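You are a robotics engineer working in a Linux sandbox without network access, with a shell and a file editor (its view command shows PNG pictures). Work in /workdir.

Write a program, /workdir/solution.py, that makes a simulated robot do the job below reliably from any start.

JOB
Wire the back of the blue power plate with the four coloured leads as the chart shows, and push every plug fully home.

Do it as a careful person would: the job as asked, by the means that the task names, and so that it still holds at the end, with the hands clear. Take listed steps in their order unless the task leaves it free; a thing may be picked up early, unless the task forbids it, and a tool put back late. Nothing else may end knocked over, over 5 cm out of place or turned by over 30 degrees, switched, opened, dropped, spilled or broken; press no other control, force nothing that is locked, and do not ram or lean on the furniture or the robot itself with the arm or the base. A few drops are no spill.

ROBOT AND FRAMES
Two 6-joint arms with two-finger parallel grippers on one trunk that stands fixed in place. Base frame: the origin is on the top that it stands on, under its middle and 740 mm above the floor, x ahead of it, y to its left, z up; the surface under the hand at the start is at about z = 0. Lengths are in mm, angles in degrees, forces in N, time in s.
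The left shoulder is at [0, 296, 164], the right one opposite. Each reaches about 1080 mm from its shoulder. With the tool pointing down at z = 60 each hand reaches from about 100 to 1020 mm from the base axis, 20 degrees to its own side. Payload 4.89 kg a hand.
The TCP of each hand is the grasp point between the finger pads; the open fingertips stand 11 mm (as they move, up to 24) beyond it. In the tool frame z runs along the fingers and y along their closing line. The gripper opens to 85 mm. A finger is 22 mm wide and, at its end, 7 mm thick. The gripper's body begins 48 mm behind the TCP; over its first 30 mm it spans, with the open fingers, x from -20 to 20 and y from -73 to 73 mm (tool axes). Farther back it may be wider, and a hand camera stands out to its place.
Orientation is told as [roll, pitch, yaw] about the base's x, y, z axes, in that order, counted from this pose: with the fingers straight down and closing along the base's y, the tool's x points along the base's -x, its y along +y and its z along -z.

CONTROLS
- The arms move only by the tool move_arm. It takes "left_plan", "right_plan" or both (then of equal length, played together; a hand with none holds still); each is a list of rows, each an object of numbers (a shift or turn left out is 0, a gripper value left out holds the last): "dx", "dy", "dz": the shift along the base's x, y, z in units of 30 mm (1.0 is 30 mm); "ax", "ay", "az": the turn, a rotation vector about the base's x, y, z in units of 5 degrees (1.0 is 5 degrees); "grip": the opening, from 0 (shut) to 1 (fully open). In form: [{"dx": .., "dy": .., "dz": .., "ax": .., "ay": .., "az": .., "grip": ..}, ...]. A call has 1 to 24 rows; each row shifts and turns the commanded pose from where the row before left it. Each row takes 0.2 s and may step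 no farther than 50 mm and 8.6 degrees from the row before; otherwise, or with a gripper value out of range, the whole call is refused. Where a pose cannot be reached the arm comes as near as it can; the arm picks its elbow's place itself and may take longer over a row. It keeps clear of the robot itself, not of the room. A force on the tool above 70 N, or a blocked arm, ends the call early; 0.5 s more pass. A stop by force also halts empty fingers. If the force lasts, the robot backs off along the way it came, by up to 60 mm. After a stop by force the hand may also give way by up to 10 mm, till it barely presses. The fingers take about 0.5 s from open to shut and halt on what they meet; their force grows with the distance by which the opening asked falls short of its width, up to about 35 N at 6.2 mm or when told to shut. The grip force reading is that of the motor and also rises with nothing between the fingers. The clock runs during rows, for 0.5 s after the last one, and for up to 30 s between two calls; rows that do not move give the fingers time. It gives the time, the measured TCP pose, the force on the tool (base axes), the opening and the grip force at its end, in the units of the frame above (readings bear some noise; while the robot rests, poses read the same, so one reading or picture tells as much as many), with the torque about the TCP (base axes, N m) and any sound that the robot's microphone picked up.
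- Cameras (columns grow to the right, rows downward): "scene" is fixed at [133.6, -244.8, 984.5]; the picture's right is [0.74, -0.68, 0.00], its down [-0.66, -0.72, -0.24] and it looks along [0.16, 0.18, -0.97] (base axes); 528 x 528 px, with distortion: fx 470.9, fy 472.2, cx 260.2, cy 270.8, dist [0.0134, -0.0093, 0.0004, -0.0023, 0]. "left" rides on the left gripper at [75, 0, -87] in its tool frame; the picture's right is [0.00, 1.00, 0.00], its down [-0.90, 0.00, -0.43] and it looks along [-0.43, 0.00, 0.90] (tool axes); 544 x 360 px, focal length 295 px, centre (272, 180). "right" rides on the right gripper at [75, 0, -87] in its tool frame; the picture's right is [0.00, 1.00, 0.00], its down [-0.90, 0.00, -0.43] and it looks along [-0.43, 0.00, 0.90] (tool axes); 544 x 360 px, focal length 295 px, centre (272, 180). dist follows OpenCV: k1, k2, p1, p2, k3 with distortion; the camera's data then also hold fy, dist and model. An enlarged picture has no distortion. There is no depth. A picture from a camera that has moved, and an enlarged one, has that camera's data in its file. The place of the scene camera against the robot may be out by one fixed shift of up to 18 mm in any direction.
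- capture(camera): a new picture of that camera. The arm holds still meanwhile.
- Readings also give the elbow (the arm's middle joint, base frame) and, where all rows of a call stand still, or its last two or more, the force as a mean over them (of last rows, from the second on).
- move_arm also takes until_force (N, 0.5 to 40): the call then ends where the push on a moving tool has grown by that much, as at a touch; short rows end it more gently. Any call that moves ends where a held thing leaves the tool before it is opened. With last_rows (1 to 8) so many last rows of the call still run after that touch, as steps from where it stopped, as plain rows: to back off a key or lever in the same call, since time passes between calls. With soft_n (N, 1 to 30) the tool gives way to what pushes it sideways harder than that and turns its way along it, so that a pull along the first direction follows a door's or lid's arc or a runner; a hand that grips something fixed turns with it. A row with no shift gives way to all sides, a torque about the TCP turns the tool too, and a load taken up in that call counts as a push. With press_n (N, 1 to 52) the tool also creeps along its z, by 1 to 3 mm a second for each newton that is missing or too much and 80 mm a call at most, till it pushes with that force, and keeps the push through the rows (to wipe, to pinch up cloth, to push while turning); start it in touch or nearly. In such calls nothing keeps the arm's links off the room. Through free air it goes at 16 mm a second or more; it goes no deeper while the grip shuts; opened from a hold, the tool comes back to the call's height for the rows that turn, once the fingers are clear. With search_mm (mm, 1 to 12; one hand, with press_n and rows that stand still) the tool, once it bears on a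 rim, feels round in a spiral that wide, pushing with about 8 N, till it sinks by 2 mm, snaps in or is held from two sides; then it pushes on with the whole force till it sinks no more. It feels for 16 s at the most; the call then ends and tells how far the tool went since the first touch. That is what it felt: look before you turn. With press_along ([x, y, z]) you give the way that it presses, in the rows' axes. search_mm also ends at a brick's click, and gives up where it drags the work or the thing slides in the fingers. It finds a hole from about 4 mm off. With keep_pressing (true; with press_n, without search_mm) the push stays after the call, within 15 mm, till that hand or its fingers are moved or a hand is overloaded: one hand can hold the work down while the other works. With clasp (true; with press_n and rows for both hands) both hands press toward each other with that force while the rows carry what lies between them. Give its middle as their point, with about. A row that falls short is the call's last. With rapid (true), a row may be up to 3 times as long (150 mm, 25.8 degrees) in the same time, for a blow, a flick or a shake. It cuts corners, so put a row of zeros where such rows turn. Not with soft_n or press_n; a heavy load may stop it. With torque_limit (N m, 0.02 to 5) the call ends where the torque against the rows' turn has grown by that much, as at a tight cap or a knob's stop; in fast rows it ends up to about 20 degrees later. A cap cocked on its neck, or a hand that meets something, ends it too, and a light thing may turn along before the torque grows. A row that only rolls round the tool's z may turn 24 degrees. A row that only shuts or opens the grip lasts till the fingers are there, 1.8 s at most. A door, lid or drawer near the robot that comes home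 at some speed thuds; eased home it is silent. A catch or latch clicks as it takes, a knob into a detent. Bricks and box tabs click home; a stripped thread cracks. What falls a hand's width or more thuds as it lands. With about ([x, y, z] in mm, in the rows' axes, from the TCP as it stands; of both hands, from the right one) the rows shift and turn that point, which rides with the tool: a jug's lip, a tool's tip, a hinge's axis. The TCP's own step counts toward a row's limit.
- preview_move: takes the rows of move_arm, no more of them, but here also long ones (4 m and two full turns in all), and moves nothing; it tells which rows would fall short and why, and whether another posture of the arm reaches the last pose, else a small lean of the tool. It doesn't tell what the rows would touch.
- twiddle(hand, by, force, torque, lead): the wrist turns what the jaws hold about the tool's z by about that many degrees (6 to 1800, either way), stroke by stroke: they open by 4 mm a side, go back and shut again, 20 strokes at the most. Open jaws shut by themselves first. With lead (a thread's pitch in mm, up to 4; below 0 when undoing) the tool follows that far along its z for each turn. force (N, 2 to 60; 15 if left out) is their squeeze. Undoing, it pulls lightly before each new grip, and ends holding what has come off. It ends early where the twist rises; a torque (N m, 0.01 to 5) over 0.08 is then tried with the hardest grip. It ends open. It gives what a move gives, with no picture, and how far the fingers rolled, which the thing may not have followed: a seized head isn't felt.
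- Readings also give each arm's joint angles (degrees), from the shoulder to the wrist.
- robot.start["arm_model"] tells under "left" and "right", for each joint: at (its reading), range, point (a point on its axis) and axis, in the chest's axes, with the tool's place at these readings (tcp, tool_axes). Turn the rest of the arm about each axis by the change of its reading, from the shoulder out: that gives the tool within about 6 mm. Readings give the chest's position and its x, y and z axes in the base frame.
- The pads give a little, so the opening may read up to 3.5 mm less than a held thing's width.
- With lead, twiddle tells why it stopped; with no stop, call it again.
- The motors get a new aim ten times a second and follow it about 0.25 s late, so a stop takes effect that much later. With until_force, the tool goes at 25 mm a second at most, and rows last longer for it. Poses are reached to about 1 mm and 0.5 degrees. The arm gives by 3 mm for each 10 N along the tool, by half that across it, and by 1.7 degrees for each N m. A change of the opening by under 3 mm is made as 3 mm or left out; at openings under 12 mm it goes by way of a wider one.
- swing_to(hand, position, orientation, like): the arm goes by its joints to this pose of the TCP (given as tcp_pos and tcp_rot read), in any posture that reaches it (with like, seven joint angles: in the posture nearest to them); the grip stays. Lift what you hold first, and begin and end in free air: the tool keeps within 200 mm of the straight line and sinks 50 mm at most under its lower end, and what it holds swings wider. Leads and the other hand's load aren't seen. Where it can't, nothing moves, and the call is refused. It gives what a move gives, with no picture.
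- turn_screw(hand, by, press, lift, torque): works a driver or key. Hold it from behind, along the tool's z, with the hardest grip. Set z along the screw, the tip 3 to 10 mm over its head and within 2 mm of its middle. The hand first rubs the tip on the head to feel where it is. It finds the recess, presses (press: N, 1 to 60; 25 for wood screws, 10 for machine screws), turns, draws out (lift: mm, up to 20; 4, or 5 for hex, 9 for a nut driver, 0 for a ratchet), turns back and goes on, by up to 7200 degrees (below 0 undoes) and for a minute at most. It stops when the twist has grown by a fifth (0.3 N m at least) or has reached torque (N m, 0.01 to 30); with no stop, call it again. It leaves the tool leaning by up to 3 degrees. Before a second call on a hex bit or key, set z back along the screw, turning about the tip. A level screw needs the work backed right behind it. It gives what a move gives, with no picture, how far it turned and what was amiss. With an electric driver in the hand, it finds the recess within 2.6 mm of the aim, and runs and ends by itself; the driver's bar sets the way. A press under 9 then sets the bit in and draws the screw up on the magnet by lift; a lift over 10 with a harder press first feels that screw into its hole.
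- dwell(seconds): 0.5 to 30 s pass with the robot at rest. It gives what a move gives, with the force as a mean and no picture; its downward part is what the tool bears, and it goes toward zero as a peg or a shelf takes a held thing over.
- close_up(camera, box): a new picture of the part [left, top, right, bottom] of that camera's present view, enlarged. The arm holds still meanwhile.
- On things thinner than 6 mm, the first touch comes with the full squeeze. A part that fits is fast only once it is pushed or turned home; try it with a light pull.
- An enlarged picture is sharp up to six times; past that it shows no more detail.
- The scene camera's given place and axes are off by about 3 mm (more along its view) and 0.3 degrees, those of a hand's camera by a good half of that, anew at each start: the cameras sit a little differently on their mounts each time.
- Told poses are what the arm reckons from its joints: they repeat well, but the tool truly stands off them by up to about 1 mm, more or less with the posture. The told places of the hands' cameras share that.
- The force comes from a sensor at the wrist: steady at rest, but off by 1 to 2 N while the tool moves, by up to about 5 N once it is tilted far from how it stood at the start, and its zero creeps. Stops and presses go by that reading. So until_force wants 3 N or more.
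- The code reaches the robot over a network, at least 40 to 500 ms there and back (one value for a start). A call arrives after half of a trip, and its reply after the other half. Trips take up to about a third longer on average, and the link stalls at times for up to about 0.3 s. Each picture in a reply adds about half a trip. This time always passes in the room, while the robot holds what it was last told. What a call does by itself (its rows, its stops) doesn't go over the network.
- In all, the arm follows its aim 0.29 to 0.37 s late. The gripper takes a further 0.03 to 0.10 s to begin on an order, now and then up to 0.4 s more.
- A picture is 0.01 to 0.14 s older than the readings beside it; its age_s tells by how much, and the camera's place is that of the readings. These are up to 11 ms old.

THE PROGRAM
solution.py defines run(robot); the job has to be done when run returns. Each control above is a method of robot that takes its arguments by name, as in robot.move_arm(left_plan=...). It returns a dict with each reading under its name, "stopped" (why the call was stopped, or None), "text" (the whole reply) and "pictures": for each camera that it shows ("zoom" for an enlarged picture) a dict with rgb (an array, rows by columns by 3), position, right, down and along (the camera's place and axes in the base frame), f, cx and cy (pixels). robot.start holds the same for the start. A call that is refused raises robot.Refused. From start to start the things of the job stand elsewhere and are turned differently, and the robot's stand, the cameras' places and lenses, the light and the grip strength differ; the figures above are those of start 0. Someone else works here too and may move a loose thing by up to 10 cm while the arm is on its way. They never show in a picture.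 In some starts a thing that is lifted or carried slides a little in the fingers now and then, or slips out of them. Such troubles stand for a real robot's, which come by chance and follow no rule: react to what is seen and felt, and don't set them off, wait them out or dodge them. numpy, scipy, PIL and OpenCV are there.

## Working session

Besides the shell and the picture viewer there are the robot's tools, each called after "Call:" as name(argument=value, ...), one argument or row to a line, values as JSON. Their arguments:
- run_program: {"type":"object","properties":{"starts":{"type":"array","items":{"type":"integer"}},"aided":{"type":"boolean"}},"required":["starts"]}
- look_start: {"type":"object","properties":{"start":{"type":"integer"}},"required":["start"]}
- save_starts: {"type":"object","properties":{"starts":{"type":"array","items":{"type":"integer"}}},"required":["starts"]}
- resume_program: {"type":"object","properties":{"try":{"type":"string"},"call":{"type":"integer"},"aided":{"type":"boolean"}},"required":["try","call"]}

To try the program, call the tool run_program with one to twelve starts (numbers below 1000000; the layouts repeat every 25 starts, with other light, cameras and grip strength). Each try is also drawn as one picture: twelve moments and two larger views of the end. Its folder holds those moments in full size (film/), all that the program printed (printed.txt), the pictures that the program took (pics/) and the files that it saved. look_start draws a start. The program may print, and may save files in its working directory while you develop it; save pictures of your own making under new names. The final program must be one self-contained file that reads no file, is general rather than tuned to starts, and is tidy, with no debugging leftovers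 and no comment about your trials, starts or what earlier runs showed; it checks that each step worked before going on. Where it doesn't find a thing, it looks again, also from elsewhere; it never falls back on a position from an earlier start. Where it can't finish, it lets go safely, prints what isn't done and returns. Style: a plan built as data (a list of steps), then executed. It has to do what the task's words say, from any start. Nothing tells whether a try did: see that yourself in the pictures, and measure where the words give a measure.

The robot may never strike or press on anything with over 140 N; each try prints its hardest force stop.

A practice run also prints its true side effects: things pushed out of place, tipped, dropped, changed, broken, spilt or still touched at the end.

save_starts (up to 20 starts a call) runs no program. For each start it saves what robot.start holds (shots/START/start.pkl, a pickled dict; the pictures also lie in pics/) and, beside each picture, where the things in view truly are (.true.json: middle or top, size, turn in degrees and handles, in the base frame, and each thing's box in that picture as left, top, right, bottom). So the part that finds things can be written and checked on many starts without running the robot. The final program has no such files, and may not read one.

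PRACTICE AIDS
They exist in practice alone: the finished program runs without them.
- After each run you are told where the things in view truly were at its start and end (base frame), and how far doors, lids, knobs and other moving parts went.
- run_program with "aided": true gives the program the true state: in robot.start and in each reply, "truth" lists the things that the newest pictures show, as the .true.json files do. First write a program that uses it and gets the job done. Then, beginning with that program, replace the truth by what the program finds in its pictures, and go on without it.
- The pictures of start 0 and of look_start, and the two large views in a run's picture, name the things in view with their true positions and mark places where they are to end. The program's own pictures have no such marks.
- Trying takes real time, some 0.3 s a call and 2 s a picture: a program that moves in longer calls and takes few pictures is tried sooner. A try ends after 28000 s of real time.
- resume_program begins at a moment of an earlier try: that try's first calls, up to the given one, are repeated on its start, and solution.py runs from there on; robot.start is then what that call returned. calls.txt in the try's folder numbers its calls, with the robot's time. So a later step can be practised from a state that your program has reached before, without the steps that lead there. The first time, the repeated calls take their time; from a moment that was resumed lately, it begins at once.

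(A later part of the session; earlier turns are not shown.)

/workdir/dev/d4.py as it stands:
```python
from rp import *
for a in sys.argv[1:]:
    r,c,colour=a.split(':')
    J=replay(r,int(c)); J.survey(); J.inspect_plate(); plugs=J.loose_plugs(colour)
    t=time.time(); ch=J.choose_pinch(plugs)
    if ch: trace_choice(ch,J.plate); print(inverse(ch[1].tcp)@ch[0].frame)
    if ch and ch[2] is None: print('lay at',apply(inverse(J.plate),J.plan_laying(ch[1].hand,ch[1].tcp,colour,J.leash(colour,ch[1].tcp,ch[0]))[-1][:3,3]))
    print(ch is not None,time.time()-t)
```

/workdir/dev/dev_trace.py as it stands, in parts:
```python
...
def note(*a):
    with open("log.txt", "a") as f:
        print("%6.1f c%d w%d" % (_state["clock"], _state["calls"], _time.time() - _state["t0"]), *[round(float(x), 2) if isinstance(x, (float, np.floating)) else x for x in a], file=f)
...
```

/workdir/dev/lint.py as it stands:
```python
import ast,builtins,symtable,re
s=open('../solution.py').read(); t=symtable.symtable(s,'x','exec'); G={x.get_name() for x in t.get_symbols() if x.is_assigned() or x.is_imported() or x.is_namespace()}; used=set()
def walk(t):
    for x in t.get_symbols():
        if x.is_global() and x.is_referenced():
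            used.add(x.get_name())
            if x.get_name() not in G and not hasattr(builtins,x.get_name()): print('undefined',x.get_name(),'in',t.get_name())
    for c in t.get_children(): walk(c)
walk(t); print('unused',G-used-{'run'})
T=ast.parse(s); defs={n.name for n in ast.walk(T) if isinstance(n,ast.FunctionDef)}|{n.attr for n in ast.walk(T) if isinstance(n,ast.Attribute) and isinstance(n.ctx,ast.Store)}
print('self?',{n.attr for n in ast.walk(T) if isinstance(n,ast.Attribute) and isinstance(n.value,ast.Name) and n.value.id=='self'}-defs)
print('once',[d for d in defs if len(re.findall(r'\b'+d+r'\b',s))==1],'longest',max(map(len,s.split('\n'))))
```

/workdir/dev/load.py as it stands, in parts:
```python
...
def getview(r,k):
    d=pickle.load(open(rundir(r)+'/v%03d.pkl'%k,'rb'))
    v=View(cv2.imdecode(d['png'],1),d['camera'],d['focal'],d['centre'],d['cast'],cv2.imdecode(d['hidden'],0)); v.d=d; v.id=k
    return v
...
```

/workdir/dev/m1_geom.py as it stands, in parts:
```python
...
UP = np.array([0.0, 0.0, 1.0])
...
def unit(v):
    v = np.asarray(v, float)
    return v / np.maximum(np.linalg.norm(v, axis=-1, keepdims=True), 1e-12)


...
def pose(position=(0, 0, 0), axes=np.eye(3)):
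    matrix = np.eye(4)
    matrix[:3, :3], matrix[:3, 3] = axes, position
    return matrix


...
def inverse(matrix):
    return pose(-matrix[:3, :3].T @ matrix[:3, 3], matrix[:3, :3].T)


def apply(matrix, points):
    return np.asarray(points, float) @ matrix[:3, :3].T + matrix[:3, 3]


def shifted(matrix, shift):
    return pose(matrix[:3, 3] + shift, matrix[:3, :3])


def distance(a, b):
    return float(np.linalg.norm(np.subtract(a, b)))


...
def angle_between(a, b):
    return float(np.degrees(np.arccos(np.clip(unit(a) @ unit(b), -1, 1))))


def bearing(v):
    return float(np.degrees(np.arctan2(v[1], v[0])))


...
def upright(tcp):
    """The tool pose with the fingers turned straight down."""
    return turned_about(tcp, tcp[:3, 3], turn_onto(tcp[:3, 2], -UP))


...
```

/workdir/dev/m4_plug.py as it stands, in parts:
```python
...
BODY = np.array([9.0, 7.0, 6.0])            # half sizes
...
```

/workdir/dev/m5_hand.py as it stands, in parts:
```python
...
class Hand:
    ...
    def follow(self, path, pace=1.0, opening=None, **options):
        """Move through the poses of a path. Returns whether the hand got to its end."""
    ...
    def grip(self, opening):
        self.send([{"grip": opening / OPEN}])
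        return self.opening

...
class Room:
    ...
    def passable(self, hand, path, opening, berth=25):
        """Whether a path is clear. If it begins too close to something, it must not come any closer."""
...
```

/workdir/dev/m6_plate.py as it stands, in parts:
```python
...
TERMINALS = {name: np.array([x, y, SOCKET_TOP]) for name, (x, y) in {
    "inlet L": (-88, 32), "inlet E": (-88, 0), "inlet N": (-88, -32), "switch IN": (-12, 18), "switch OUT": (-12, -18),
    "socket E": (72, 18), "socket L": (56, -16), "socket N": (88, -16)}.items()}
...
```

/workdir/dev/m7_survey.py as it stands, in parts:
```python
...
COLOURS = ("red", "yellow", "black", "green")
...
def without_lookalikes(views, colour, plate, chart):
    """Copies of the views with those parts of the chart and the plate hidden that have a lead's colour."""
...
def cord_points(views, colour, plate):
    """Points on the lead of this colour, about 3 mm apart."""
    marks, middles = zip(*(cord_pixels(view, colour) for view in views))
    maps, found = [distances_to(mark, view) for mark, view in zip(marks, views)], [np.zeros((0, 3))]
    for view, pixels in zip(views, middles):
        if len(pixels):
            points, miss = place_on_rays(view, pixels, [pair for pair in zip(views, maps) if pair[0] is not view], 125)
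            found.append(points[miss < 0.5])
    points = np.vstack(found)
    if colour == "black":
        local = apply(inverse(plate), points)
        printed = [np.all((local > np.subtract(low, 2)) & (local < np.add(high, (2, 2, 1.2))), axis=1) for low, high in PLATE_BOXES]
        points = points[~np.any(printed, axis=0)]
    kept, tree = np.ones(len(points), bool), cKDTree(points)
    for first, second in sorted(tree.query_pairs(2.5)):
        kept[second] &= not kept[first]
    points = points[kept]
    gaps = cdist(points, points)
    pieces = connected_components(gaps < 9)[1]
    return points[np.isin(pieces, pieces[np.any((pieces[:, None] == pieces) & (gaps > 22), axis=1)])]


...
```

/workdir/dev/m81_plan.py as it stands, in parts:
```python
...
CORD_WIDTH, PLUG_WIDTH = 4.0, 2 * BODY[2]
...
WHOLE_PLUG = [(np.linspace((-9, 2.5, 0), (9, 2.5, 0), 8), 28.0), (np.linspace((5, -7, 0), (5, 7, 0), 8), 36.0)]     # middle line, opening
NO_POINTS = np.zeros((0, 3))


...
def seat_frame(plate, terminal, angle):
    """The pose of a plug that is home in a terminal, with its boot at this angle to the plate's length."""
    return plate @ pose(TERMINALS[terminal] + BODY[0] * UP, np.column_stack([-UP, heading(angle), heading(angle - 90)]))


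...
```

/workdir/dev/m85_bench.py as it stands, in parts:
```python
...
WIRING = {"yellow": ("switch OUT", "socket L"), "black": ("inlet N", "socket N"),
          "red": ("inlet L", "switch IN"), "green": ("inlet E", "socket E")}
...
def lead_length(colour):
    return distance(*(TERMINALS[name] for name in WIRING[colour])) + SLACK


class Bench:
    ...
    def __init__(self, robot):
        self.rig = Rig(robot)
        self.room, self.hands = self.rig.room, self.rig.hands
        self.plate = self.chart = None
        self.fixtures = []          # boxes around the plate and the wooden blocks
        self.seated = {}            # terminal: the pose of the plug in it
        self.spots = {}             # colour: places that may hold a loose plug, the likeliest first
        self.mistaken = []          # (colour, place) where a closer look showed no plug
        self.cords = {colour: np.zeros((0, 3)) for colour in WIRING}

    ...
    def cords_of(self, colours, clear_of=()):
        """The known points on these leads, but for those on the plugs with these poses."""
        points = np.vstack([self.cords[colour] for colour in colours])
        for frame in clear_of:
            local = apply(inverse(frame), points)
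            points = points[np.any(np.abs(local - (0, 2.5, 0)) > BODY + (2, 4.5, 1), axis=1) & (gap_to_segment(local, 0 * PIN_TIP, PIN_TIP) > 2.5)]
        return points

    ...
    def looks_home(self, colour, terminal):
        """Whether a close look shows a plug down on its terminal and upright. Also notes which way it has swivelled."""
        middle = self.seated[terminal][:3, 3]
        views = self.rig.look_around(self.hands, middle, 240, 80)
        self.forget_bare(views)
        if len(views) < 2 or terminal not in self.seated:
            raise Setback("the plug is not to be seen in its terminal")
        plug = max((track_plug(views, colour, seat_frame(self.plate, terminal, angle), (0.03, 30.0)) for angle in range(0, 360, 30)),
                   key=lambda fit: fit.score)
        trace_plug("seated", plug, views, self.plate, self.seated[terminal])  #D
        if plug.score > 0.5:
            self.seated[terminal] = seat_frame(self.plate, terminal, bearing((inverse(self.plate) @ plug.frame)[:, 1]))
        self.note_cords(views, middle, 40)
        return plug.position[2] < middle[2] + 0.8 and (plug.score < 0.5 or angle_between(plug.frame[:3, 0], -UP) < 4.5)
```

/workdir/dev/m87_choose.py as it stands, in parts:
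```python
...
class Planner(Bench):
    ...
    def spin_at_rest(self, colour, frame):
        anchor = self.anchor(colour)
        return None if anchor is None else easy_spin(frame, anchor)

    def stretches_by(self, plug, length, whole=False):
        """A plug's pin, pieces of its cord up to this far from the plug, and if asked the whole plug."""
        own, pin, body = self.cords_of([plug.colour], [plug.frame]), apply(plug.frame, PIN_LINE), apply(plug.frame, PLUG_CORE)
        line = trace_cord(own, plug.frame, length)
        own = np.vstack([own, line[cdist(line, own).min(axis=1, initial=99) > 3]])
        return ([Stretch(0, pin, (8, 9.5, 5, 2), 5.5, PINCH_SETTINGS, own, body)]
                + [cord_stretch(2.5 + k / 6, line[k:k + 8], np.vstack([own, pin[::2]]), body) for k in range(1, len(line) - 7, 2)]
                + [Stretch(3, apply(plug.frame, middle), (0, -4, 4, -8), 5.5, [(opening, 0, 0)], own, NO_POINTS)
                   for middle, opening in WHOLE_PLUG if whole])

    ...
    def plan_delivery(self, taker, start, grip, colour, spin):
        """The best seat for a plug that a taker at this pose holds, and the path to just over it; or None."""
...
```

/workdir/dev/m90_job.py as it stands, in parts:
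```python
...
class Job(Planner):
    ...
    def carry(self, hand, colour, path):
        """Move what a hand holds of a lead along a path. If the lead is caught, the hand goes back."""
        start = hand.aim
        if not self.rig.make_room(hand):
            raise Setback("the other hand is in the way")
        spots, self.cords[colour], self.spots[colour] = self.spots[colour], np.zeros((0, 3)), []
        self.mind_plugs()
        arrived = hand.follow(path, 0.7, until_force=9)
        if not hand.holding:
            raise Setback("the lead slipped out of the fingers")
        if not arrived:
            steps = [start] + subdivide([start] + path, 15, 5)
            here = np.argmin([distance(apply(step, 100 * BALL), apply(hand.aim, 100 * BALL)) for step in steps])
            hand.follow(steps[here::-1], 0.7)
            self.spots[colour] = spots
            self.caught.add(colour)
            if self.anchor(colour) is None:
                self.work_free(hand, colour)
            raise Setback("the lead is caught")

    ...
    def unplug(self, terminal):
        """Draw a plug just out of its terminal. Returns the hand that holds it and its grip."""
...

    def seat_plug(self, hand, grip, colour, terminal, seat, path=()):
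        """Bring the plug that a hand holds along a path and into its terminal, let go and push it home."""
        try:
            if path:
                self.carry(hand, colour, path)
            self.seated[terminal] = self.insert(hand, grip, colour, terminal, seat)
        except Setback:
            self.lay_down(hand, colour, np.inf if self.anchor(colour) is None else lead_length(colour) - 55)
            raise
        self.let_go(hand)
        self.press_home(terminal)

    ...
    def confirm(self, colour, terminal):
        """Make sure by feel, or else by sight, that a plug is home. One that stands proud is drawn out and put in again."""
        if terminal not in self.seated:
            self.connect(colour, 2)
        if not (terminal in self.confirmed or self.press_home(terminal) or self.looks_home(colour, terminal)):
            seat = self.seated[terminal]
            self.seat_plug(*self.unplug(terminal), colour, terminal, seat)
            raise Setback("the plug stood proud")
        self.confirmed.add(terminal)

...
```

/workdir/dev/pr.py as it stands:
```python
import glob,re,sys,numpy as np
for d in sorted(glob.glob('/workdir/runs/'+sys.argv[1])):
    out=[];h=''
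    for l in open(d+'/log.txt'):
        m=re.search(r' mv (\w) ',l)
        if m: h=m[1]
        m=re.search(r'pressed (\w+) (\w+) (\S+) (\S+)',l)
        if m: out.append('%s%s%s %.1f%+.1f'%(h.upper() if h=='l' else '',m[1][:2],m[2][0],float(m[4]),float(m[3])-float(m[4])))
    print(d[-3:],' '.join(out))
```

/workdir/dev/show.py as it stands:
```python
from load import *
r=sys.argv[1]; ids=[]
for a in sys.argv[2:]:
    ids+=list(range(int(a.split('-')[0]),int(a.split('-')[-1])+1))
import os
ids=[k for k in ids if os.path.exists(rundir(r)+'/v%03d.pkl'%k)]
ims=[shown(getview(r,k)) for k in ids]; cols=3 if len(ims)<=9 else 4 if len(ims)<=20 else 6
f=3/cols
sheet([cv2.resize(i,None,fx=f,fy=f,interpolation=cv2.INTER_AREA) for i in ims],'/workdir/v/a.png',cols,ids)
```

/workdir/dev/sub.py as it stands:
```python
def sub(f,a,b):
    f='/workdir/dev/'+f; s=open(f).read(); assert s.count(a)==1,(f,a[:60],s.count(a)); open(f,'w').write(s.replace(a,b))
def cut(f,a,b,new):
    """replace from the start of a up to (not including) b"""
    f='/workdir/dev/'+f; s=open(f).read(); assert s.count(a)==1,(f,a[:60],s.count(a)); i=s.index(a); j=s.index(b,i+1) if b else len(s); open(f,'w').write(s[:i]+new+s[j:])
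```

View /workdir/v/a.png

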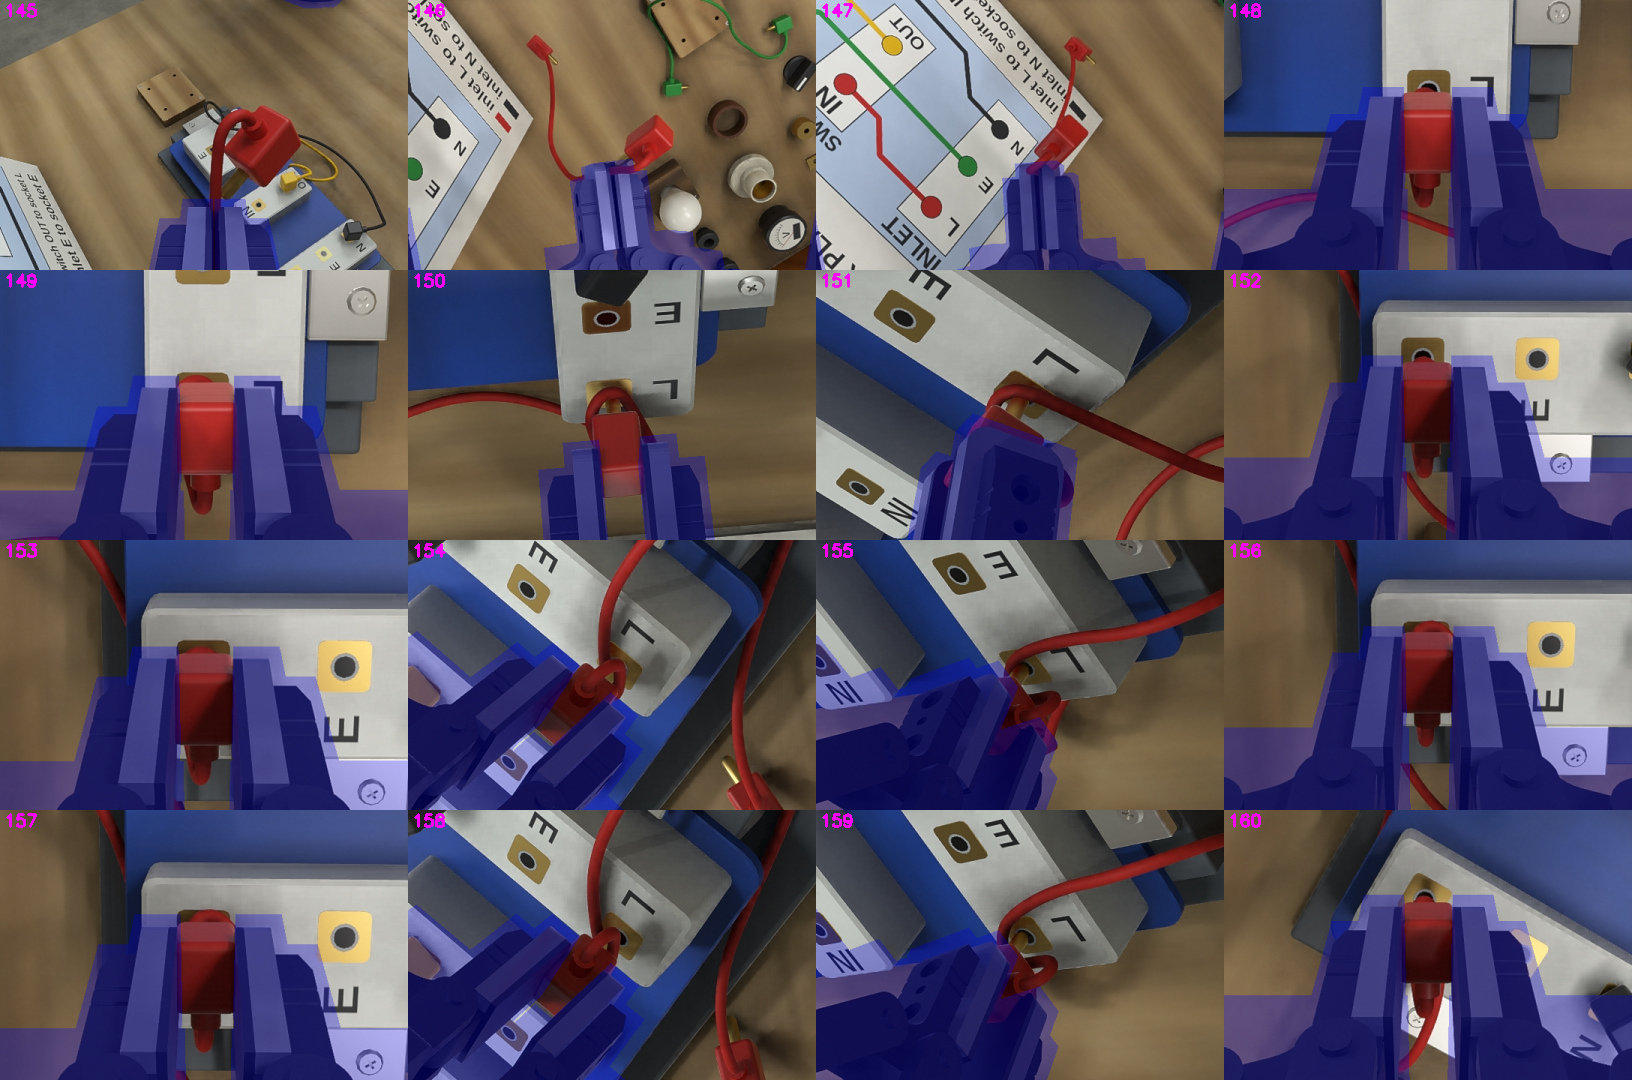

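```bash
cd /workdir/dev; time python3 se1.py '02[1-6]*'; python3 pr.py '026*' | cut -c1-260
```

```text
021 103 166 black socket N z0.1 tilt2.8 b0.46(8,2) b0.46(8,2) b0.46(8,2)
021 103 338 green socket E z3.3 tilt1.5 y0.37(8,6) y0.30(6,2) y0.27(3,5)
021 103 341 green socket E z0.9 tilt8.8 y0.38(6,4) y0.31(5,2) y0.35(4,3)
021 103 347 yellow socket L z-0.9 tilt0.5 b0.07(6,8) r0.00(5,2) r-0.12(3,2)
021 103 350 black socket N z0.0 tilt1.8 b0.46(8,2) b0.46(8,2) b0.45(8,2)
021 110 375 red inlet L z-0.3 tilt1.6 r0.00(5,2) r0.00(5,2) r-0.12(5,2)
021 110 520 green socket E z0.1 tilt2.3 y0.38(6,2) y0.38(6,2) y0.38(5,2)
021 110 585 green socket E z-0.1 tilt2.1 y0.23(3,2) y0.23(3,2) y0.41(5,2)
021 113 345 green socket E z0.1 tilt2.9 y0.26(5,6) y0.23(3,2) y0.31(5,2)
021 113 351 red inlet L z-0.0 tilt1.5 g0.16(0,8) g0.15(0,2) g0.24(3,2)
021 116 94 yellow switch OUT z1.4 tilt1.9 y0.42(3,2) y0.42(3,2) y0.41(8,2)
021 116 490 black inlet N z-0.8 tilt0.5 r0.23(6,8) b0.14(5,2) r0.05(6,5)
021 117 354 green socket E z0.0 tilt3.9 b0.15(3,2) b0.15(3,2) g0.12(4,5)
021 117 398 green socket E z-0.1 tilt2.7 g0.08(5,6) g0.08(0,2) g0.06(5,2)
021 119 323 green socket E z-1.4 tilt1.4 b0.32(6,2) b0.32(6,2) b0.23(5,2)
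021 122 116 yellow switch OUT z0.1 tilt6.3 r0.00(0,2) r0.00(0,2) r0.00(5,5)
021 122 119 yellow socket L z-1.3 tilt3.1 y0.23(5,8) y0.16(8,2) y0.24(7,5)
021 122 298 red switch IN z-0.2 tilt1.2 y0.31(3,2) y0.31(3,2) y0.41(5,2)
021 122 460 red switch IN z-0.4 tilt1.6 y0.23(3,2) y0.23(3,2) y0.29(5,2)
021 122 539 red switch IN z-0.9 tilt0.7 y0.77(8,4) y0.68(8,2) y0.63(8,2)
022 123 102 yellow switch OUT z-0.7 tilt1.5 r0.00(0,2) r0.00(0,2) r-0.23(4,5)
022 123 254 yellow switch OUT z-0.4 tilt1.8 b0.15(2,2) b0.15(2,2) r0.00(8,2)
022 128 204 yellow switch OUT z-0.0 tilt0.6 g0.01(3,8) r0.00(6,2) g-0.06(6,2)
022 131 175 red switch IN z0.6 tilt8.2 r0.46(8,4) r0.38(8,2) r0.48(8,2)
022 131 228 red switch IN z0.4 tilt8.4 r0.39(8,4) r0.38(8,2) r0.53(8,2)
022 135 162 black socket N z0.4 tilt3.0 b0.14(5,8) b0.02(5,2) b0.14(5,5)
022 135 270 black socket N z0.1 tilt1.5 b0.15(3,8) b0.03(3,2) b0.06(4,5)
022 141 520 green inlet E z-0.3 tilt0.9 g0.15(0,8) g0.08(2,2) g0.18(3,5)
022 141 827 red inlet L z-0.4 tilt2.0 b0.23(5,2) b0.23(5,2) b0.18(3,5)
022 141 830 green inlet E z-0.4 tilt1.1 g0.15(0,8) g0.08(0,2) r0.00(3,2)
022 141 1095 red inlet L z-0.2 tilt3.1 g0.20(5,8) g0.18(8,2) b0.17(3,2)
022 141 1098 green inlet E z-0.3 tilt1.3 g0.08(2,2) g0.08(2,2) r0.00(3,2)
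022 142 965 green inlet E z-0.2 tilt5.0 g0.44(8,2) g0.44(8,2) g0.41(8,2)
022 147 278 yellow socket L z-0.5 tilt4.0 b0.38(8,8) b0.08(2,2) r0.00(6,5)
022 147 306 yellow socket L z-0.5 tilt0.7 b0.31(8,8) b0.17(6,2) b0.14(3,2)
026 155 203 red inlet L z-0.1 tilt2.7 r0.23(8,6) r0.22(8,2) r-0.12(5,2)
026 155 250 yellow switch OUT z-0.5 tilt0.8 r0.27(8,8) r0.15(6,2) r0.18(5,2)
026 155 253 red inlet L z0.6 tilt1.9 r0.19(8,8) r0.18(8,2) r-0.12(5,2)
026 157 209 yellow switch OUT z-0.4 tilt0.8 b0.15(6,2) b0.15(6,2) b0.15(5,5)
026 166 250 yellow switch OUT z-1.0 tilt0.9 b0.23(8,2) b0.23(8,2) b0.02(5,2)
026 166 253 red switch IN z-0.9 tilt0.4 g0.15(0,8) r0.00(0,2) g-0.18(4,5)
026 191 130 black inlet N z-0.7 tilt0.7 b0.11(6,8) r0.00(0,2) b0.02(4,5)
026 191 216 black inlet N z-0.6 tilt1.5 b0.08(2,8) r0.00(2,2) b-0.07(4,5)
152 LswO -0.2+0.3 soL -0.7+0.4 swO -0.6+0.4 soL -0.7+0.3 LinN -0.5+0.3 soN -0.5+0.7 inN -0.7+0.4 soN -0.5+0.3 LinL -0.2+0.3 swI -0.6+0.3 inL -0.9+0.5 swI -0.6+0.3 LsoE -0.2+0.4 LinE -0.2+0.5 LinE -0.4+0.4 LsoE -0.3+0.4 LswO -0.3+0.3 LsoL -0.2+0.3 LinN -0.3+0.3
153 swO -0.7+0.5 soL -0.6+0.4 swO -0.9+0.4 soL -0.8+0.5 LinN -0.0+0.3 soN -0.5+0.4 inN -0.6+0.4 soN -0.8+0.6 inL -0.7+0.5 LswI -0.2+1.1 LinL -0.1+0.4 LswI -0.1+0.3 LinE -0.1+0.4 LsoE 0.0+0.7 LinE -0.1+0.3 LsoE 0.0+0.4 LswO -0.2+0.1 LsoL 0.2+0.5 LinN -0.0+0.4 L
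155 LswO -0.0+0.5 soL -0.6+0.4 swO -0.5+0.3 soL -0.3+0.4 inN -0.8+0.4 soN -0.4+0.4 inN -0.6+0.3 soN -0.4+0.3 inL -0.3+2.2 LswI 0.5+0.7 LinL 0.4+2.8 LswI 0.5+0.5 LsoE 0.4+0.4 LinE 0.3+0.3 LinE 0.1+0.3 LsoE 0.1+0.3 LswO -0.0+2.9 LsoL -0.0+0.3 LinN -0.0+0.3 LsoN 
156 LswO 0.2+0.6 soL -0.3+0.9 swO -0.0+0.4 soL -0.3+0.3 LinN 0.2+0.5 LsoN -0.2+0.4 LinN 0.1+0.4 LsoN -0.1+0.3 swI -0.2+0.4 LinL 0.3+0.5 LinL 0.2+0.4 LswI 0.0+0.3 soE -0.0+0.7 inE -0.1+0.8 inE -0.2+0.4 soE -0.4+0.5 swO -0.2+0.4 soL -0.2+0.3 inN -0.1+0.3 soN 0.0
157 LswO -0.4+0.3 soL -0.6+0.3 swO -0.4+0.3 soL -0.2+0.3 inN -0.5+0.5 LsoN -0.4+0.8 LinN -0.5+0.3 LsoN -0.3+0.3 inL -0.5+0.5 LswI -0.5+0.4 LinL -0.5+0.4 LswI -0.3+0.3 LsoE -0.4+0.4 inE -0.4+0.3 inE -0.5+0.3 soE -0.1+0.3 swO -0.4+2.4 soL -0.6+0.4 inN -0.3+0.3 s
159 LswO 0.7+0.4 soL -0.6+0.4 swO -0.4+0.4 soL -0.7+0.3 LinN 0.5+0.3 soN -0.8+0.4 inN -0.4+0.3 soN -0.8+0.4 inL -0.3+5.1 inL -0.5+0.5 LsoE 0.6+0.4 inE -0.4+0.5 inE -0.3+0.3 soE -0.8+0.4 swO -0.5+0.4 soL -0.6+0.4 inN -0.5+0.4 soN -0.7+0.4 inL -0.5+0.3
160 soL 0.3+0.5 swO 0.5+0.2 swO 0.3+0.4 soL 0.1+0.4 soN 0.3+1.1 LinN -0.5+0.4 LinN -0.5+0.4 soN 0.3+0.4 swI 0.1+0.5 LinL -0.5+0.3 LinL -0.6+0.3 swI 0.3+0.3 soE 0.4+4.3 inE 0.2+0.3 inE 0.2+0.3 soE 0.2+0.3 swO 0.0+0.5 soL 0.4+0.4 inN 0.1+0.4 soN 0.3+0.3 inL 0.2+
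161 LswO 0.6+0.4 soL -0.3+0.6 swO -0.3+0.3 soL -0.4+0.3 inN -0.1+0.4 soN -0.5+0.4 inN -0.4+0.4 soN -0.4+0.3 LinL 0.5+0.5 LswI 0.4+0.4 LinL 0.5+0.3 LswI 0.6+0.3 LsoE 0.5+0.3 inE -0.2+0.4 inE -0.4+0.4 soE -0.5+0.3 swO -0.6+0.8 soL -0.7+0.3 inN -0.2+0.4 soN -0.3+
162 LsoL 0.2+0.9 swO -0.4+0.5 swO -0.3+0.4 soL -0.1+0.3 soN -0.2+0.5 LinN -0.0+0.5 LinN -0.1+0.4 LsoN -0.0+0.3 LinL -0.1+0.5 LswI -0.0+4.5 LinL -0.0+0.3 LswI -0.0+0.3 LsoE -0.1+0.4 inE -0.2+0.8 inE -0.3+0.3 soE -0.2+0.3 swO -0.2+0.3 soL -0.2+0.3 inN -0.2+0.3 s
166 LswO -0.1+0.6 soL -0.7+0.5 swO -0.7+0.8 soL -0.7+0.3 LinN -0.1+0.7 LsoN 0.1+4.3 LinN -0.1+0.3 LsoN -0.0+0.5 LinL -0.3+0.4 LswI -0.2+2.6 LinL -0.3+0.3 LswI -0.1+0.5 soE -0.7+0.3 LinE -0.1+0.4 LinE -0.3+0.3 LsoE -0.1+0.3 LswO -0.1+1.1 LsoL -0.1+0.3 LinN -0.1
167 soL -0.5+0.7 swO -0.5+0.3 swO -0.5+0.3 soL -0.3+0.4 soN -0.5+0.5 LinN 0.3+0.7 LinN 0.3+0.4 soN -0.6+0.3 swI -0.6+0.4 inL -0.7+0.4 inL -0.4+0.3 swI -0.8+0.5 soE -0.7+1.5 inE -0.5+0.7 inE -0.5+0.3 soE -0.4+0.4 swO -0.8+0.3 soL -0.5+0.6 inN -0.7+0.4 soN -0.7+
191 LswO 0.0+0.3 soL -0.1+4.5 swO -0.4+0.3 soL -0.1+0.5 inN 0.0+3.7 soN -0.2+5.9 inN -0.4+2.9 soN -0.3+0.6 LswI -0.1+0.4 inL -0.2+2.3 inL -0.4+0.3 swI -0.2+0.3 soE -0.2+0.5 LinE -0.1+0.3 LinE -0.2+0.3 LsoE -0.1+0.4 LswO -0.3+0.3 LsoL -0.1+0.4 LinN 0.2+2.0 LsoN
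real	0m9.470s
user	0m9.633s
sys	0m0.453s
```

```bash
cd /workdir/dev; cat > se2.py <<'E'
from load import *
for d in sorted(glob.glob('/workdir/runs/'+sys.argv[1])):
    r=d.split('/')[-1]
    try: P=pickle.load(open(d+'/plugs.pkl','rb')); plate,chart,_=pickle.load(open(d+'/bench.pkl','rb'))
    except Exception: continue
    L=open(d+'/log.txt').read().split('\n')
    for t,ids,colour,frame,sh in P:
        if t!='seated': continue
        V=[getview(r,k) for k in ids]; name=min(TERMINALS,key=lambda n:distance(apply(plate,TERMINALS[n]),frame[:3,3]))
        seat=seat_frame(plate,name,bearing((inverse(plate)@frame)[:,1])); out=[]
        i=[k for k,l in enumerate(L) if 'seated [%d,'%ids[0] in l][0]; pr=[l for l in L[:i] if ' pressed ' in l][-1].split()[-2:]
        top=seat[:3,3]+11*UP
        for c in COLOURS:
            pts=cord_points(without_lookalikes(V,c,plate,chart),c,plate); pts=pts[pts[:,2]>top[2]-1.5]
            if len(pts):
                g=np.linalg.norm((pts-top)[:,:2],axis=1); k=g.argmin()
                if g[k]<20: out.append('%s r%.0f z%.0f'%(c[0],g[k],pts[k,2]-top[2]))
        print(r[:3],r[9:],ids[0],colour,name,pr,'z%.1f tilt%.1f'%(frame[2,3]-seat[2,3],angle_between(frame[:3,0],-UP)),out)
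E
python3 se2.py '02[2-6]*'
```

```text
022 123 102 yellow switch OUT ['2.55', '0.85'] z-0.7 tilt1.5 ['y r3 z4']
022 123 254 yellow switch OUT ['2.27', '0.47'] z-0.4 tilt1.8 ['y r3 z6']
022 128 204 yellow switch OUT ['0.95', '-0.85'] z-0.0 tilt0.6 ['g r2 z10']
022 131 175 red switch IN ['1.73', '-0.17'] z0.6 tilt8.2 ['r r14 z1']
022 131 228 red switch IN ['1.63', '0.43'] z0.4 tilt8.4 ['r r8 z5']
022 135 162 black socket N ['2.32', '-0.28'] z0.4 tilt3.0 ['b r9 z-1']
022 135 270 black socket N ['2.22', '0.02'] z0.1 tilt1.5 ['b r2 z-1']
022 141 520 green inlet E ['1.41', '0.01'] z-0.3 tilt0.9 ['g r6 z-1']
022 141 827 red inlet L ['2.12', '0.02'] z-0.4 tilt2.0 ['r r19 z0', 'g r4 z8']
022 141 830 green inlet E ['2.01', '-0.09'] z-0.4 tilt1.1 ['g r3 z0']
022 141 1095 red inlet L ['1.42', '-0.08'] z-0.2 tilt3.1 ['r r14 z-1', 'g r4 z8']
022 141 1098 green inlet E ['1.41', '-0.09'] z-0.3 tilt1.3 ['g r3 z3']
022 142 965 green inlet E ['1.05', '0.05'] z-0.2 tilt5.0 []
022 147 278 yellow socket L ['2.45', '1.75'] z-0.5 tilt4.0 ['y r4 z3', 'b r3 z0']
022 147 306 yellow socket L ['2.44', '-0.26'] z-0.5 tilt0.7 ['y r2 z1', 'b r2 z0']
026 155 203 red inlet L ['3.19', '0.39'] z-0.1 tilt2.7 ['r r19 z1']
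026 155 250 yellow switch OUT ['2.89', '-0.01'] z-0.5 tilt0.8 ['r r8 z2', 'y r1 z7', 'g r3 z-1']
026 155 253 red inlet L ['2.49', '0.29'] z0.6 tilt1.9 ['g r14 z34']
026 157 209 yellow switch OUT ['2.04', '-0.36'] z-0.4 tilt0.8 ['r r6 z6']
026 166 250 yellow switch OUT ['0.96', '-0.14'] z-1.0 tilt0.9 []
026 166 253 red switch IN ['2.15', '-0.05'] z-0.9 tilt0.4 ['g r2 z-0']
026 191 130 black inlet N ['2.51', '-0.39'] z-0.7 tilt0.7 ['b r3 z1']
026 191 216 black inlet N ['2.18', '0.18'] z-0.6 tilt1.5 ['b r5 z-0']
```

```bash
cd /workdir/dev; cat > e.py <<'E'
from sub import *
f='m87_choose.py'
sub(f,"[(opening, 0, 0)], own, NO_POINTS)","[(opening, 0, 0)], own[::4], NO_POINTS)")
f='m81_plan.py'
sub(f,"NO_POINTS = np.zeros((0, 3))\n","")
f='m85_bench.py'
sub(f,"{colour: np.zeros((0, 3)) for colour in WIRING}","dict.fromkeys(WIRING, NO_POINTS)")
sub(f,'''        """Whether a close look shows a plug down on its terminal and upright. Also notes which way it has swivelled."""''',
'''        """Whether a plug that felt springy is seen down on its terminal and upright; more strictly so if no cord lies over it."""''')
sub(f,'''        return plug.position[2] < middle[2] + 0.8 and (plug.score < 0.5 or angle_between(plug.frame[:3, 0], -UP) < 4.5)''',
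'''        x, y, z = (self.cords_of(WIRING) - middle).T
        rise, tilt = (0.8, 4.5) if np.any((np.hypot(x, y) < 10) & (z > BODY[0] + 0.5)) else (0.2, 1.7)
        return plug.position[2] < middle[2] + rise and (plug.score < 0.5 or angle_between(plug.frame[:3, 0], -UP) < tilt)''')
sub('m7_survey.py',"[np.zeros((0, 3))]","[NO_POINTS]")
f='m90_job.py'
sub(f,"np.zeros((0, 3)), []","NO_POINTS, []")
sub(f,'''    def seat_plug(self''','''    def straighten(self, hand, grip, colour, seat):
        """Lift a plug from over its seat till the cord is just taut, which takes out a kink. Returns a seat and the path back."""
        anchor = self.anchor(colour)
        if anchor is not None:
            slack, taut = (pose(anchor[:3, 3] + (lead_length(colour) + extra) * unit(2 * UP - seat[:3, 1]), seat[:3, :3]) @ grip.tool
                           for extra in (-45, 15))
            way = [shifted(hand.aim, 50 * UP), slack]
            delivery = self.plan_delivery(hand, slack, grip, colour, self.spin_at_rest(colour, seat))
            if delivery and self.room.passable(hand, [hand.aim, *way, taut], PLUG_WIDTH):
                if hand.follow(way, 0.7, until_force=5):
                    hand.follow([taut], 0.025, until_force=3.5)
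                note("straightened", distance((hand.aim @ inverse(grip.tool))[:3, 3], anchor[:3, 3]) - lead_length(colour))  #D
                hand.follow([slack], 0.5)
                return delivery[0].frame, delivery[1]
        return seat, []

    def seat_plug(self''')
sub(f,"def seat_plug(self, hand, grip, colour, terminal, seat, path=()):","def seat_plug(self, hand, grip, colour, terminal, seat, path):")
sub(f,'''            self.seat_plug(*self.unplug(terminal), colour, terminal, seat)
''','''            hand, grip = self.unplug(terminal)
            self.seat_plug(hand, grip, colour, terminal, *self.straighten(hand, grip, colour, seat))
''')
E
python3 e.py; sed -n 1,40p m1_geom.py; cat build.py; cat x2.py; grep -n STEP ../runs/026_start155/log.txt | tail -12
```

```text
import contextlib
import functools
import heapq
import itertools
from collections import namedtuple

import cv2
import numpy as np
from scipy import ndimage
from scipy.optimize import least_squares
from scipy.sparse.csgraph import connected_components
from scipy.spatial import cKDTree
from scipy.spatial.distance import cdist
from scipy.spatial.transform import Rotation

# ---------------------------------------------------------------- geometry
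# A pose is a 4x4 matrix; lengths are in mm, angles in degrees.

UP = np.array([0.0, 0.0, 1.0])
TOOL_DOWN = np.diag([-1.0, 1.0, -1.0])
HANDS = ("left", "right")


def unit(v):
    v = np.asarray(v, float)
    return v / np.maximum(np.linalg.norm(v, axis=-1, keepdims=True), 1e-12)


def heading(angle):
    return np.array([np.cos(np.radians(angle)), np.sin(np.radians(angle)), 0.0])


def turn(rotvec):
    return Rotation.from_rotvec(np.radians(np.asarray(rotvec, float))).as_matrix()


def turn_between(start, end):
    """The rotation vector (base axes) that takes one pose's axes to the other's."""
    return np.degrees(Rotation.from_matrix(end[:3, :3] @ start[:3, :3].T).as_rotvec())

import glob,sys,re
src=''.join(open(f).read() for f in sorted(glob.glob('/workdir/dev/m[0-9]*_*.py')))
args=sys.argv[1:]
if 'final' in args:
    src=''.join(l for l in src.splitlines(True) if not l.rstrip().endswith('#D'))
    src=re.sub(r'\n{4,}','\n\n\n',src)
else:
    for a in args:
        if a.endswith('.py'): src+=open(a).read()
    src+=open('/workdir/dev/dev_trace.py').read()
    for a in args:
        if ':' in a:
            import base64; r,c=a.split(':')
            src+='import base64 as _b\n_state["resume"]=_pickle.loads(_b.b64decode(%r)); _state["calls"]=%s\n'%(base64.b64encode(open('/workdir/runs/%s/state%s.pkl'%(r,c),'rb').read()),c)
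compile(src,'solution.py','exec')
open('/workdir/solution.py','w').write(src); print(len(src.splitlines()),'lines')

def run(robot):
    job = Job(robot); restore(job, _state.pop("resume")); job.spots = {}; job.mind_plugs()
    R, L = job.hands
    for h in job.hands: h.aim = h.tcp
    def peek(p=(-35, -60, 14), w=90):
        with job.room.standing(L, L.aim, 4):
            job.rig.look([R], apply(job.plate, p), 240, lambda ray, yaw: angle_between(ray, job.plate[:3, :3] @ unit(np.array([0.7, 1, -0.9]))) / 6, w)
        job.rig.make_room(L)
    def pull(p, f):
        tcp = pose(apply(job.plate, p), L.aim[:3, :3])
        ok = job.room.passable(L, [L.aim, tcp], 4)
        r = ok and L.follow([tcp], 0.7, until_force=f)
        note("PULL", p, f, ok, r, apply(inverse(job.plate), L.tcp[:3, 3]).round(), L.opening); return r
    pull((-66, 130, 120), 9)
    peek()
    for p, f in (((-330, 120, 200), 11), ((-60, 110, 120), 12), ((330, 130, 200), 11), ((60, 110, 120), 12)) * 2:
        r = pull(p, f)
        if p[2] < 200: peek((-30, -60, 14), 160)
    pull((60, 110, 450), 11)
    peek((0, 0, 20), 400)
886:1672.7 c953 w2626 STEP connect plug 2 of the green lead
966:1814.3 c1039 w2865 STEP push home the plug of inlet E
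972:1822.0 c1044 w2877 STEP push home the plug of socket E
978:1830.2 c1049 w2891 STEP look the plate over
985:1837.9 c1058 w2900 STEP push home the plug of switch OUT
998:1853.9 c1072 w2935 STEP push home the plug of socket L
1004:1862.8 c1077 w2947 STEP push home the plug of inlet N
1010:1871.2 c1082 w2959 STEP push home the plug of socket N
1016:1879.7 c1087 w2971 STEP push home the plug of inlet L
1029:1895.1 c1101 w2991 STEP push home the plug of switch IN
1035:1904.6 c1106 w3001 STEP look the plate over
1042:1912.0 c1115 w3007 STEP draw the hands clear
```

```bash
cd /workdir/dev; cat > e.py <<'E'
from sub import *
sub('m1_geom.py','HANDS = ("left", "right")\n','HANDS = ("left", "right")\nNO_POINTS = np.zeros((0, 3))\n')
E
python3 e.py; python3 d4.py 026_start159:710:red | grep -v ^spots; python3 build.py 026_start155:1087; python3 lint.py; sed -n 1086,1089p ../runs/026_start155/calls.txt | cut -c1-150
```

```text
choice left p9.0 [-30. 112.] cord-3 t0 o28 LAY
[[-0.97 -0.26  0.04 -3.36]
 [-0.26  0.96 -0.14 -2.39]
 [-0.   -0.14 -0.99 18.23]
 [ 0.    0.    0.    1.  ]]
lay at [-259.95   54.99   39.72]
True 0.5617516040802002
2471 lines
unused {'size'}
self? {'CORNER', 'CELL', 'SCALE'}
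once ['__getattr__'] longest 66087
1086 1878.3 s move_arm
1087 1879.7 s move_arm
1088 1879.9 s preview_move
1089 1882.4 s move_arm
```

Call:
resume_program(
  try="026_start155",
  call=1087,
)

```text
start 155: the program ran to its end; ended at 1967 s after 72 calls; force stops 0; side effects: none; picture: runs/027_start155/film.png
truly, at the start (base frame, mm): red lead middle [236.0, 131.0, 14.0]; red plug middle [261.0, 201.0, 6.0], turned -125.0 degrees; red plug middle [265.0, 161.0, 6.0], turned -31.0 degrees; green lead middle [306.0, 138.0, 24.0]; green plug middle [355.0, 190.0, 7.0], turned 70.0 degrees; green plug middle [230.0, 174.0, 6.0], turned 70.0 degrees; yellow lead middle [269.0, -290.0, 7.0]; yellow plug middle [277.0, -240.0, 6.0], turned -139.0 degrees; yellow plug middle [276.0, -282.0, 6.0], turned 74.0 degrees; black lead middle [154.0, -183.0, 3.0]; black plug middle [178.0, -289.0, 7.0], turned -169.0 degrees; black plug middle [109.0, -42.0, 6.0], turned 24.0 degrees; wiring chart middle [629.0, -46.0, 133.0], turned -82.0 degrees; light bulb middle [410.0, 303.0, 41.0], turned -82.0 degrees; clamped power plate middle [343.0, -85.0, 25.0], turned -82.0 degrees; shade ring middle [316.0, 254.0, 8.0], turned -82.0 degrees
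truly, at the end (base frame, mm): red lead middle [346.0, -31.0, 65.0]; red plug middle [359.0, -72.0, 54.0], turned 115.0 degrees; red plug middle [363.0, 7.0, 54.0], turned 7.0 degrees; green lead middle [354.0, -71.0, 58.0]; green plug middle [372.0, -155.0, 54.0], turned -96.0 degrees; green plug middle [332.0, 1.0, 54.0], turned -128.0 degrees; yellow lead middle [281.0, -103.0, 33.0]; yellow plug middle [323.0, -76.0, 54.0], turned 82.0 degrees; yellow plug middle [334.0, -143.0, 54.0], turned 74.0 degrees; black lead middle [291.0, -106.0, 50.0]; black plug middle [340.0, -176.0, 54.0], turned -171.0 degrees; black plug middle [299.0, -2.0, 54.0], turned 72.0 degrees; fuse board leaflet middle [527.0, 687.0, 133.0], turned -82.0 degrees
```

```bash
cd /workdir/dev; cut -c1-200 ../runs/027_start155/log.txt | grep -v " view " | head -70; python3 show.py 027_start155 0-9
```

```text
   0.0 c1087 w2409 STEP push home the plug of inlet L
1882.5 c1089 w2411    mv l 8  [362.5, 6.5, 121.8] [0.1, -0.1, 0.0] F [-0.4, 0.1, 0.4] [-0.04, -0.06, 0.01] o 0.0
1884.7 c1090 w2414    mv l 5 {'until_force': 5} [363.0, 6.5, 94.0] [0.1, -0.1, 0.0] F [0.8, -0.4, 1.9] [-0.03, 0.01, 0.02] o 0.0 stopped in row 5 (left hand): the force on the tool changed by as much 
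1886.5 c1091 w2418    mv l 5 {'press_n': 46, 'press_along': [0, 0, -1]} [363.6, 5.3, 92.1] [0.0, -0.2, 0.0] F [-6.8, 5.3, 41.5] [0.02, 0.15, 0.02] o 0.0
1888.0 c1092 w2420    mv l 3  [363.2, 6.4, 136.2] [0.1, -0.1, 0.0] F [-0.4, -0.6, -0.5] [0.06, -0.06, 0.0] o 0.0
1888.0 c1092 w2420 pressed inlet L 2.29 0.39
1890.8 c1094 w2422    mv l 7  [388.4, 21.3, 187.5] [0.0, 25.3, 30.1] F [-0.3, -1.3, 0.3] [0.13, -0.07, -0.06] o 85.2
1893.4 c1097 w2425    mv l 5  [428.5, 60.3, 159.8] [19.0, 49.3, 69.0] F [-0.8, -2.6, 1.7] [0.36, -0.25, -0.13] o 85.2
1895.6 c1100 w2427    mv l 3  [429.8, 1.9, 172.7] [30.4, 22.2, 72.8] F [-1.3, -1.5, 0.5] [0.15, -0.23, -0.09] o 85.2
1895.6 c1101 w2428 seated [0, 1, 2] red 0.78 [0.88 0.95 0.25 0.95] d [-0.17  0.88  1.45] [-1.49  0.81  0.1 ]
1895.6 c1101 w2429 SETBACK a plug that is not home cannot be drawn out
1895.6 c1101 w2429 STEP push home the plug of inlet L
1899.2 c1103 w2431    mv l 6  [362.1, 6.1, 121.1] [0.0, 0.0, 59.9] F [-0.2, -0.9, 1.4] [0.11, -0.03, 0.04] o 0.0
1901.4 c1104 w2434    mv l 5 {'until_force': 5} [362.7, 5.9, 94.2] [0.0, 0.1, 59.9] F [0.4, -0.1, 2.1] [-0.06, -0.03, 0.03] o 0.0 stopped in row 5 (left hand): the force on the tool changed by as much
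1903.3 c1105 w2438    mv l 5 {'press_n': 46, 'press_along': [0, 0, -1]} [363.5, 5.4, 93.5] [-0.3, 0.0, 59.9] F [-6.6, 5.7, 44.1] [0.15, 0.08, 0.02] o 0.0
1904.7 c1106 w2440    mv l 3  [362.4, 5.6, 136.1] [0.0, 0.1, 59.9] F [0.4, -0.3, 0.2] [0.02, 0.05, 0.02] o 0.0
1904.7 c1106 w2440 pressed inlet L 2.49 1.79
1907.1 c1108 w2442    mv l 5  [377.2, 32.1, 188.4] [-0.1, 25.2, 60.1] F [0.4, -1.2, 1.3] [0.22, 0.01, -0.04] o 85.2
1909.8 c1111 w2444    mv l 5  [415.3, 65.9, 164.4] [29.7, 37.3, 102.7] F [0.3, -2.6, 2.0] [0.42, -0.09, -0.15] o 85.2
1912.2 c1114 w2446    mv l 4  [415.2, 5.0, 180.6] [23.2, 8.3, 100.2] F [-1.0, -0.2, 0.6] [0.02, -0.19, 0.03] o 85.2
1912.2 c1115 w2447 seated [3, 4, 5] red 0.78 [0.89 0.92 0.25 0.95] d [0.03 1.04 1.09] [-1.78  1.55 -0.08]
1912.2 c1115 w2448 SETBACK a plug that is not home cannot be drawn out
1912.2 c1115 w2448 STEP push home the plug of inlet L
1915.6 c1117 w2450    mv l 5  [362.5, 6.8, 121.4] [0.3, 0.0, 90.1] F [-0.7, 0.4, 1.0] [-0.07, -0.11, 0.02] o 0.0
1917.9 c1118 w2452    mv l 5 {'until_force': 5} [362.5, 6.5, 94.1] [-0.2, 0.0, 90.1] F [0.3, -0.1, 2.0] [0.0, 0.09, 0.02] o 0.0 stopped in row 5 (left hand): the force on the tool changed by as much a
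1919.8 c1119 w2456    mv l 5 {'press_n': 46, 'press_along': [0, 0, -1]} [363.2, 6.0, 92.0] [-0.5, -0.1, 90.1] F [-6.4, 7.6, 42.8] [0.25, 0.23, 0.04] o 0.0
1921.2 c1120 w2458    mv l 3  [362.2, 6.9, 135.3] [-0.3, 0.0, 90.1] F [-0.2, 0.2, 0.0] [-0.04, -0.03, 0.01] o 0.0
1921.2 c1120 w2458 pressed inlet L 2.39 0.29
1923.6 c1122 w2460    mv l 5  [362.9, 36.0, 188.3] [0.1, 25.3, 90.4] F [1.1, -1.5, 1.2] [0.26, 0.15, -0.06] o 85.2
1926.2 c1125 w2462    mv l 5  [400.5, 62.3, 172.4] [30.6, 22.2, 132.9] F [0.3, -1.8, 2.1] [0.38, 0.0, -0.04] o 85.2
1928.9 c1128 w2465    mv l 5  [414.6, 4.4, 180.7] [23.3, 8.7, 100.2] F [-1.1, -1.0, 0.9] [0.12, -0.2, -0.02] o 85.2
1928.9 c1129 w2466 seated [6, 7, 8] red 0.78 [0.89 0.94 0.25 0.95] d [0.44 0.87 0.16] [-0.44  2.82 -0.36]
1928.9 c1129 w2466 SETBACK a plug that is not home cannot be drawn out
1928.9 c1129 w2466 STEP push home the plug of switch IN
1933.5 c1131 w2469    mv l 11  [359.4, -71.7, 121.7] [0.3, 0.1, 30.0] F [-0.8, -0.2, -0.2] [0.0, -0.13, 0.03] o 0.0
1935.8 c1132 w2471    mv l 5 {'until_force': 5} [359.4, -71.2, 92.4] [-0.3, 0.0, 30.0] F [-0.2, -0.7, 2.0] [0.08, -0.01, 0.03] o 0.0 stopped in row 5 (left hand): the force on the tool changed by as m
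1937.7 c1133 w2474    mv l 5 {'press_n': 46, 'press_along': [0, 0, -1]} [359.4, -71.5, 92.0] [-0.4, -0.1, 30.0] F [-9.2, 9.0, 46.6] [0.4, 0.2, 0.04] o 0.0
1939.2 c1134 w2476    mv l 3  [359.2, -71.2, 133.8] [-0.3, -0.1, 30.0] F [0.0, 0.0, 0.4] [-0.03, -0.01, 0.01] o 0.0
1939.2 c1134 w2476 pressed switch IN 0.7 0.3
1939.2 c1134 w2476 STEP look the plate over
1941.8 c1136 w2478    mv l 6  [357.6, -59.4, 259.1] [0.1, 25.2, 60.3] F [0.5, -1.2, 1.2] [0.21, 0.03, -0.04] o 85.2
1944.5 c1139 w2480    mv l 5  [428.0, -7.2, 226.3] [30.0, 37.8, 102.9] F [0.7, -1.8, 2.0] [0.36, -0.04, -0.16] o 85.2
1946.8 c1142 w2482    mv l 4  [427.3, -105.9, 241.1] [23.4, 8.7, 100.2] F [-1.2, -1.2, 0.8] [0.16, -0.21, -0.01] o 85.2
1946.8 c1143 w2483 STEP push home the plug of inlet L
1949.6 c1145 w2484    mv l 6  [362.7, 6.1, 121.1] [-0.1, 0.1, 60.0] F [0.1, -0.2, 0.6] [0.01, 0.01, 0.03] o 0.0
1951.9 c1146 w2486    mv l 5 {'until_force': 5} [363.2, 5.9, 92.4] [-0.1, 0.1, 60.1] F [-0.1, 0.3, 1.0] [-0.05, -0.05, 0.04] o 0.0 stopped in row 5 (left hand): the force on the tool changed by as muc
1953.8 c1147 w2489    mv l 5 {'press_n': 46, 'press_along': [0, 0, -1]} [363.4, 5.7, 92.0] [-0.1, 0.0, 60.0] F [-10.0, 8.7, 46.0] [0.24, 0.2, 0.04] o 0.0
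1955.2 c1148 w2491    mv l 3  [363.1, 5.8, 134.5] [-0.1, 0.1, 60.1] F [0.1, -0.2, 0.0] [0.01, 0.01, 0.01] o 0.0
1955.2 c1148 w2491 pressed inlet L 0.69 0.29
1955.2 c1148 w2491 STEP look the plate over
1957.3 c1150 w2492    mv l 4  [357.6, -59.1, 259.1] [0.1, 25.5, 60.1] F [0.5, -1.2, 1.4] [0.22, 0.01, -0.05] o 85.2
1960.1 c1153 w2494    mv l 5  [427.6, -7.2, 226.9] [29.6, 37.6, 102.7] F [-0.1, -2.0, 2.7] [0.42, -0.16, -0.06] o 85.2
1962.5 c1156 w2496    mv l 4  [427.0, -105.9, 241.7] [23.4, 8.6, 100.1] F [-1.2, -0.7, 0.8] [0.09, -0.22, 0.01] o 85.2
1962.5 c1157 w2497 STEP draw the hands clear
1966.5 c1159 w2500    mv l 12  [612.5, 499.2, 424.1] [0.1, -0.1, -0.2] F [-0.4, -0.2, 0.5] [0.03, -0.06, 0.02] o 85.2
1966.5 c1159 w2500 cpu 11.77
```

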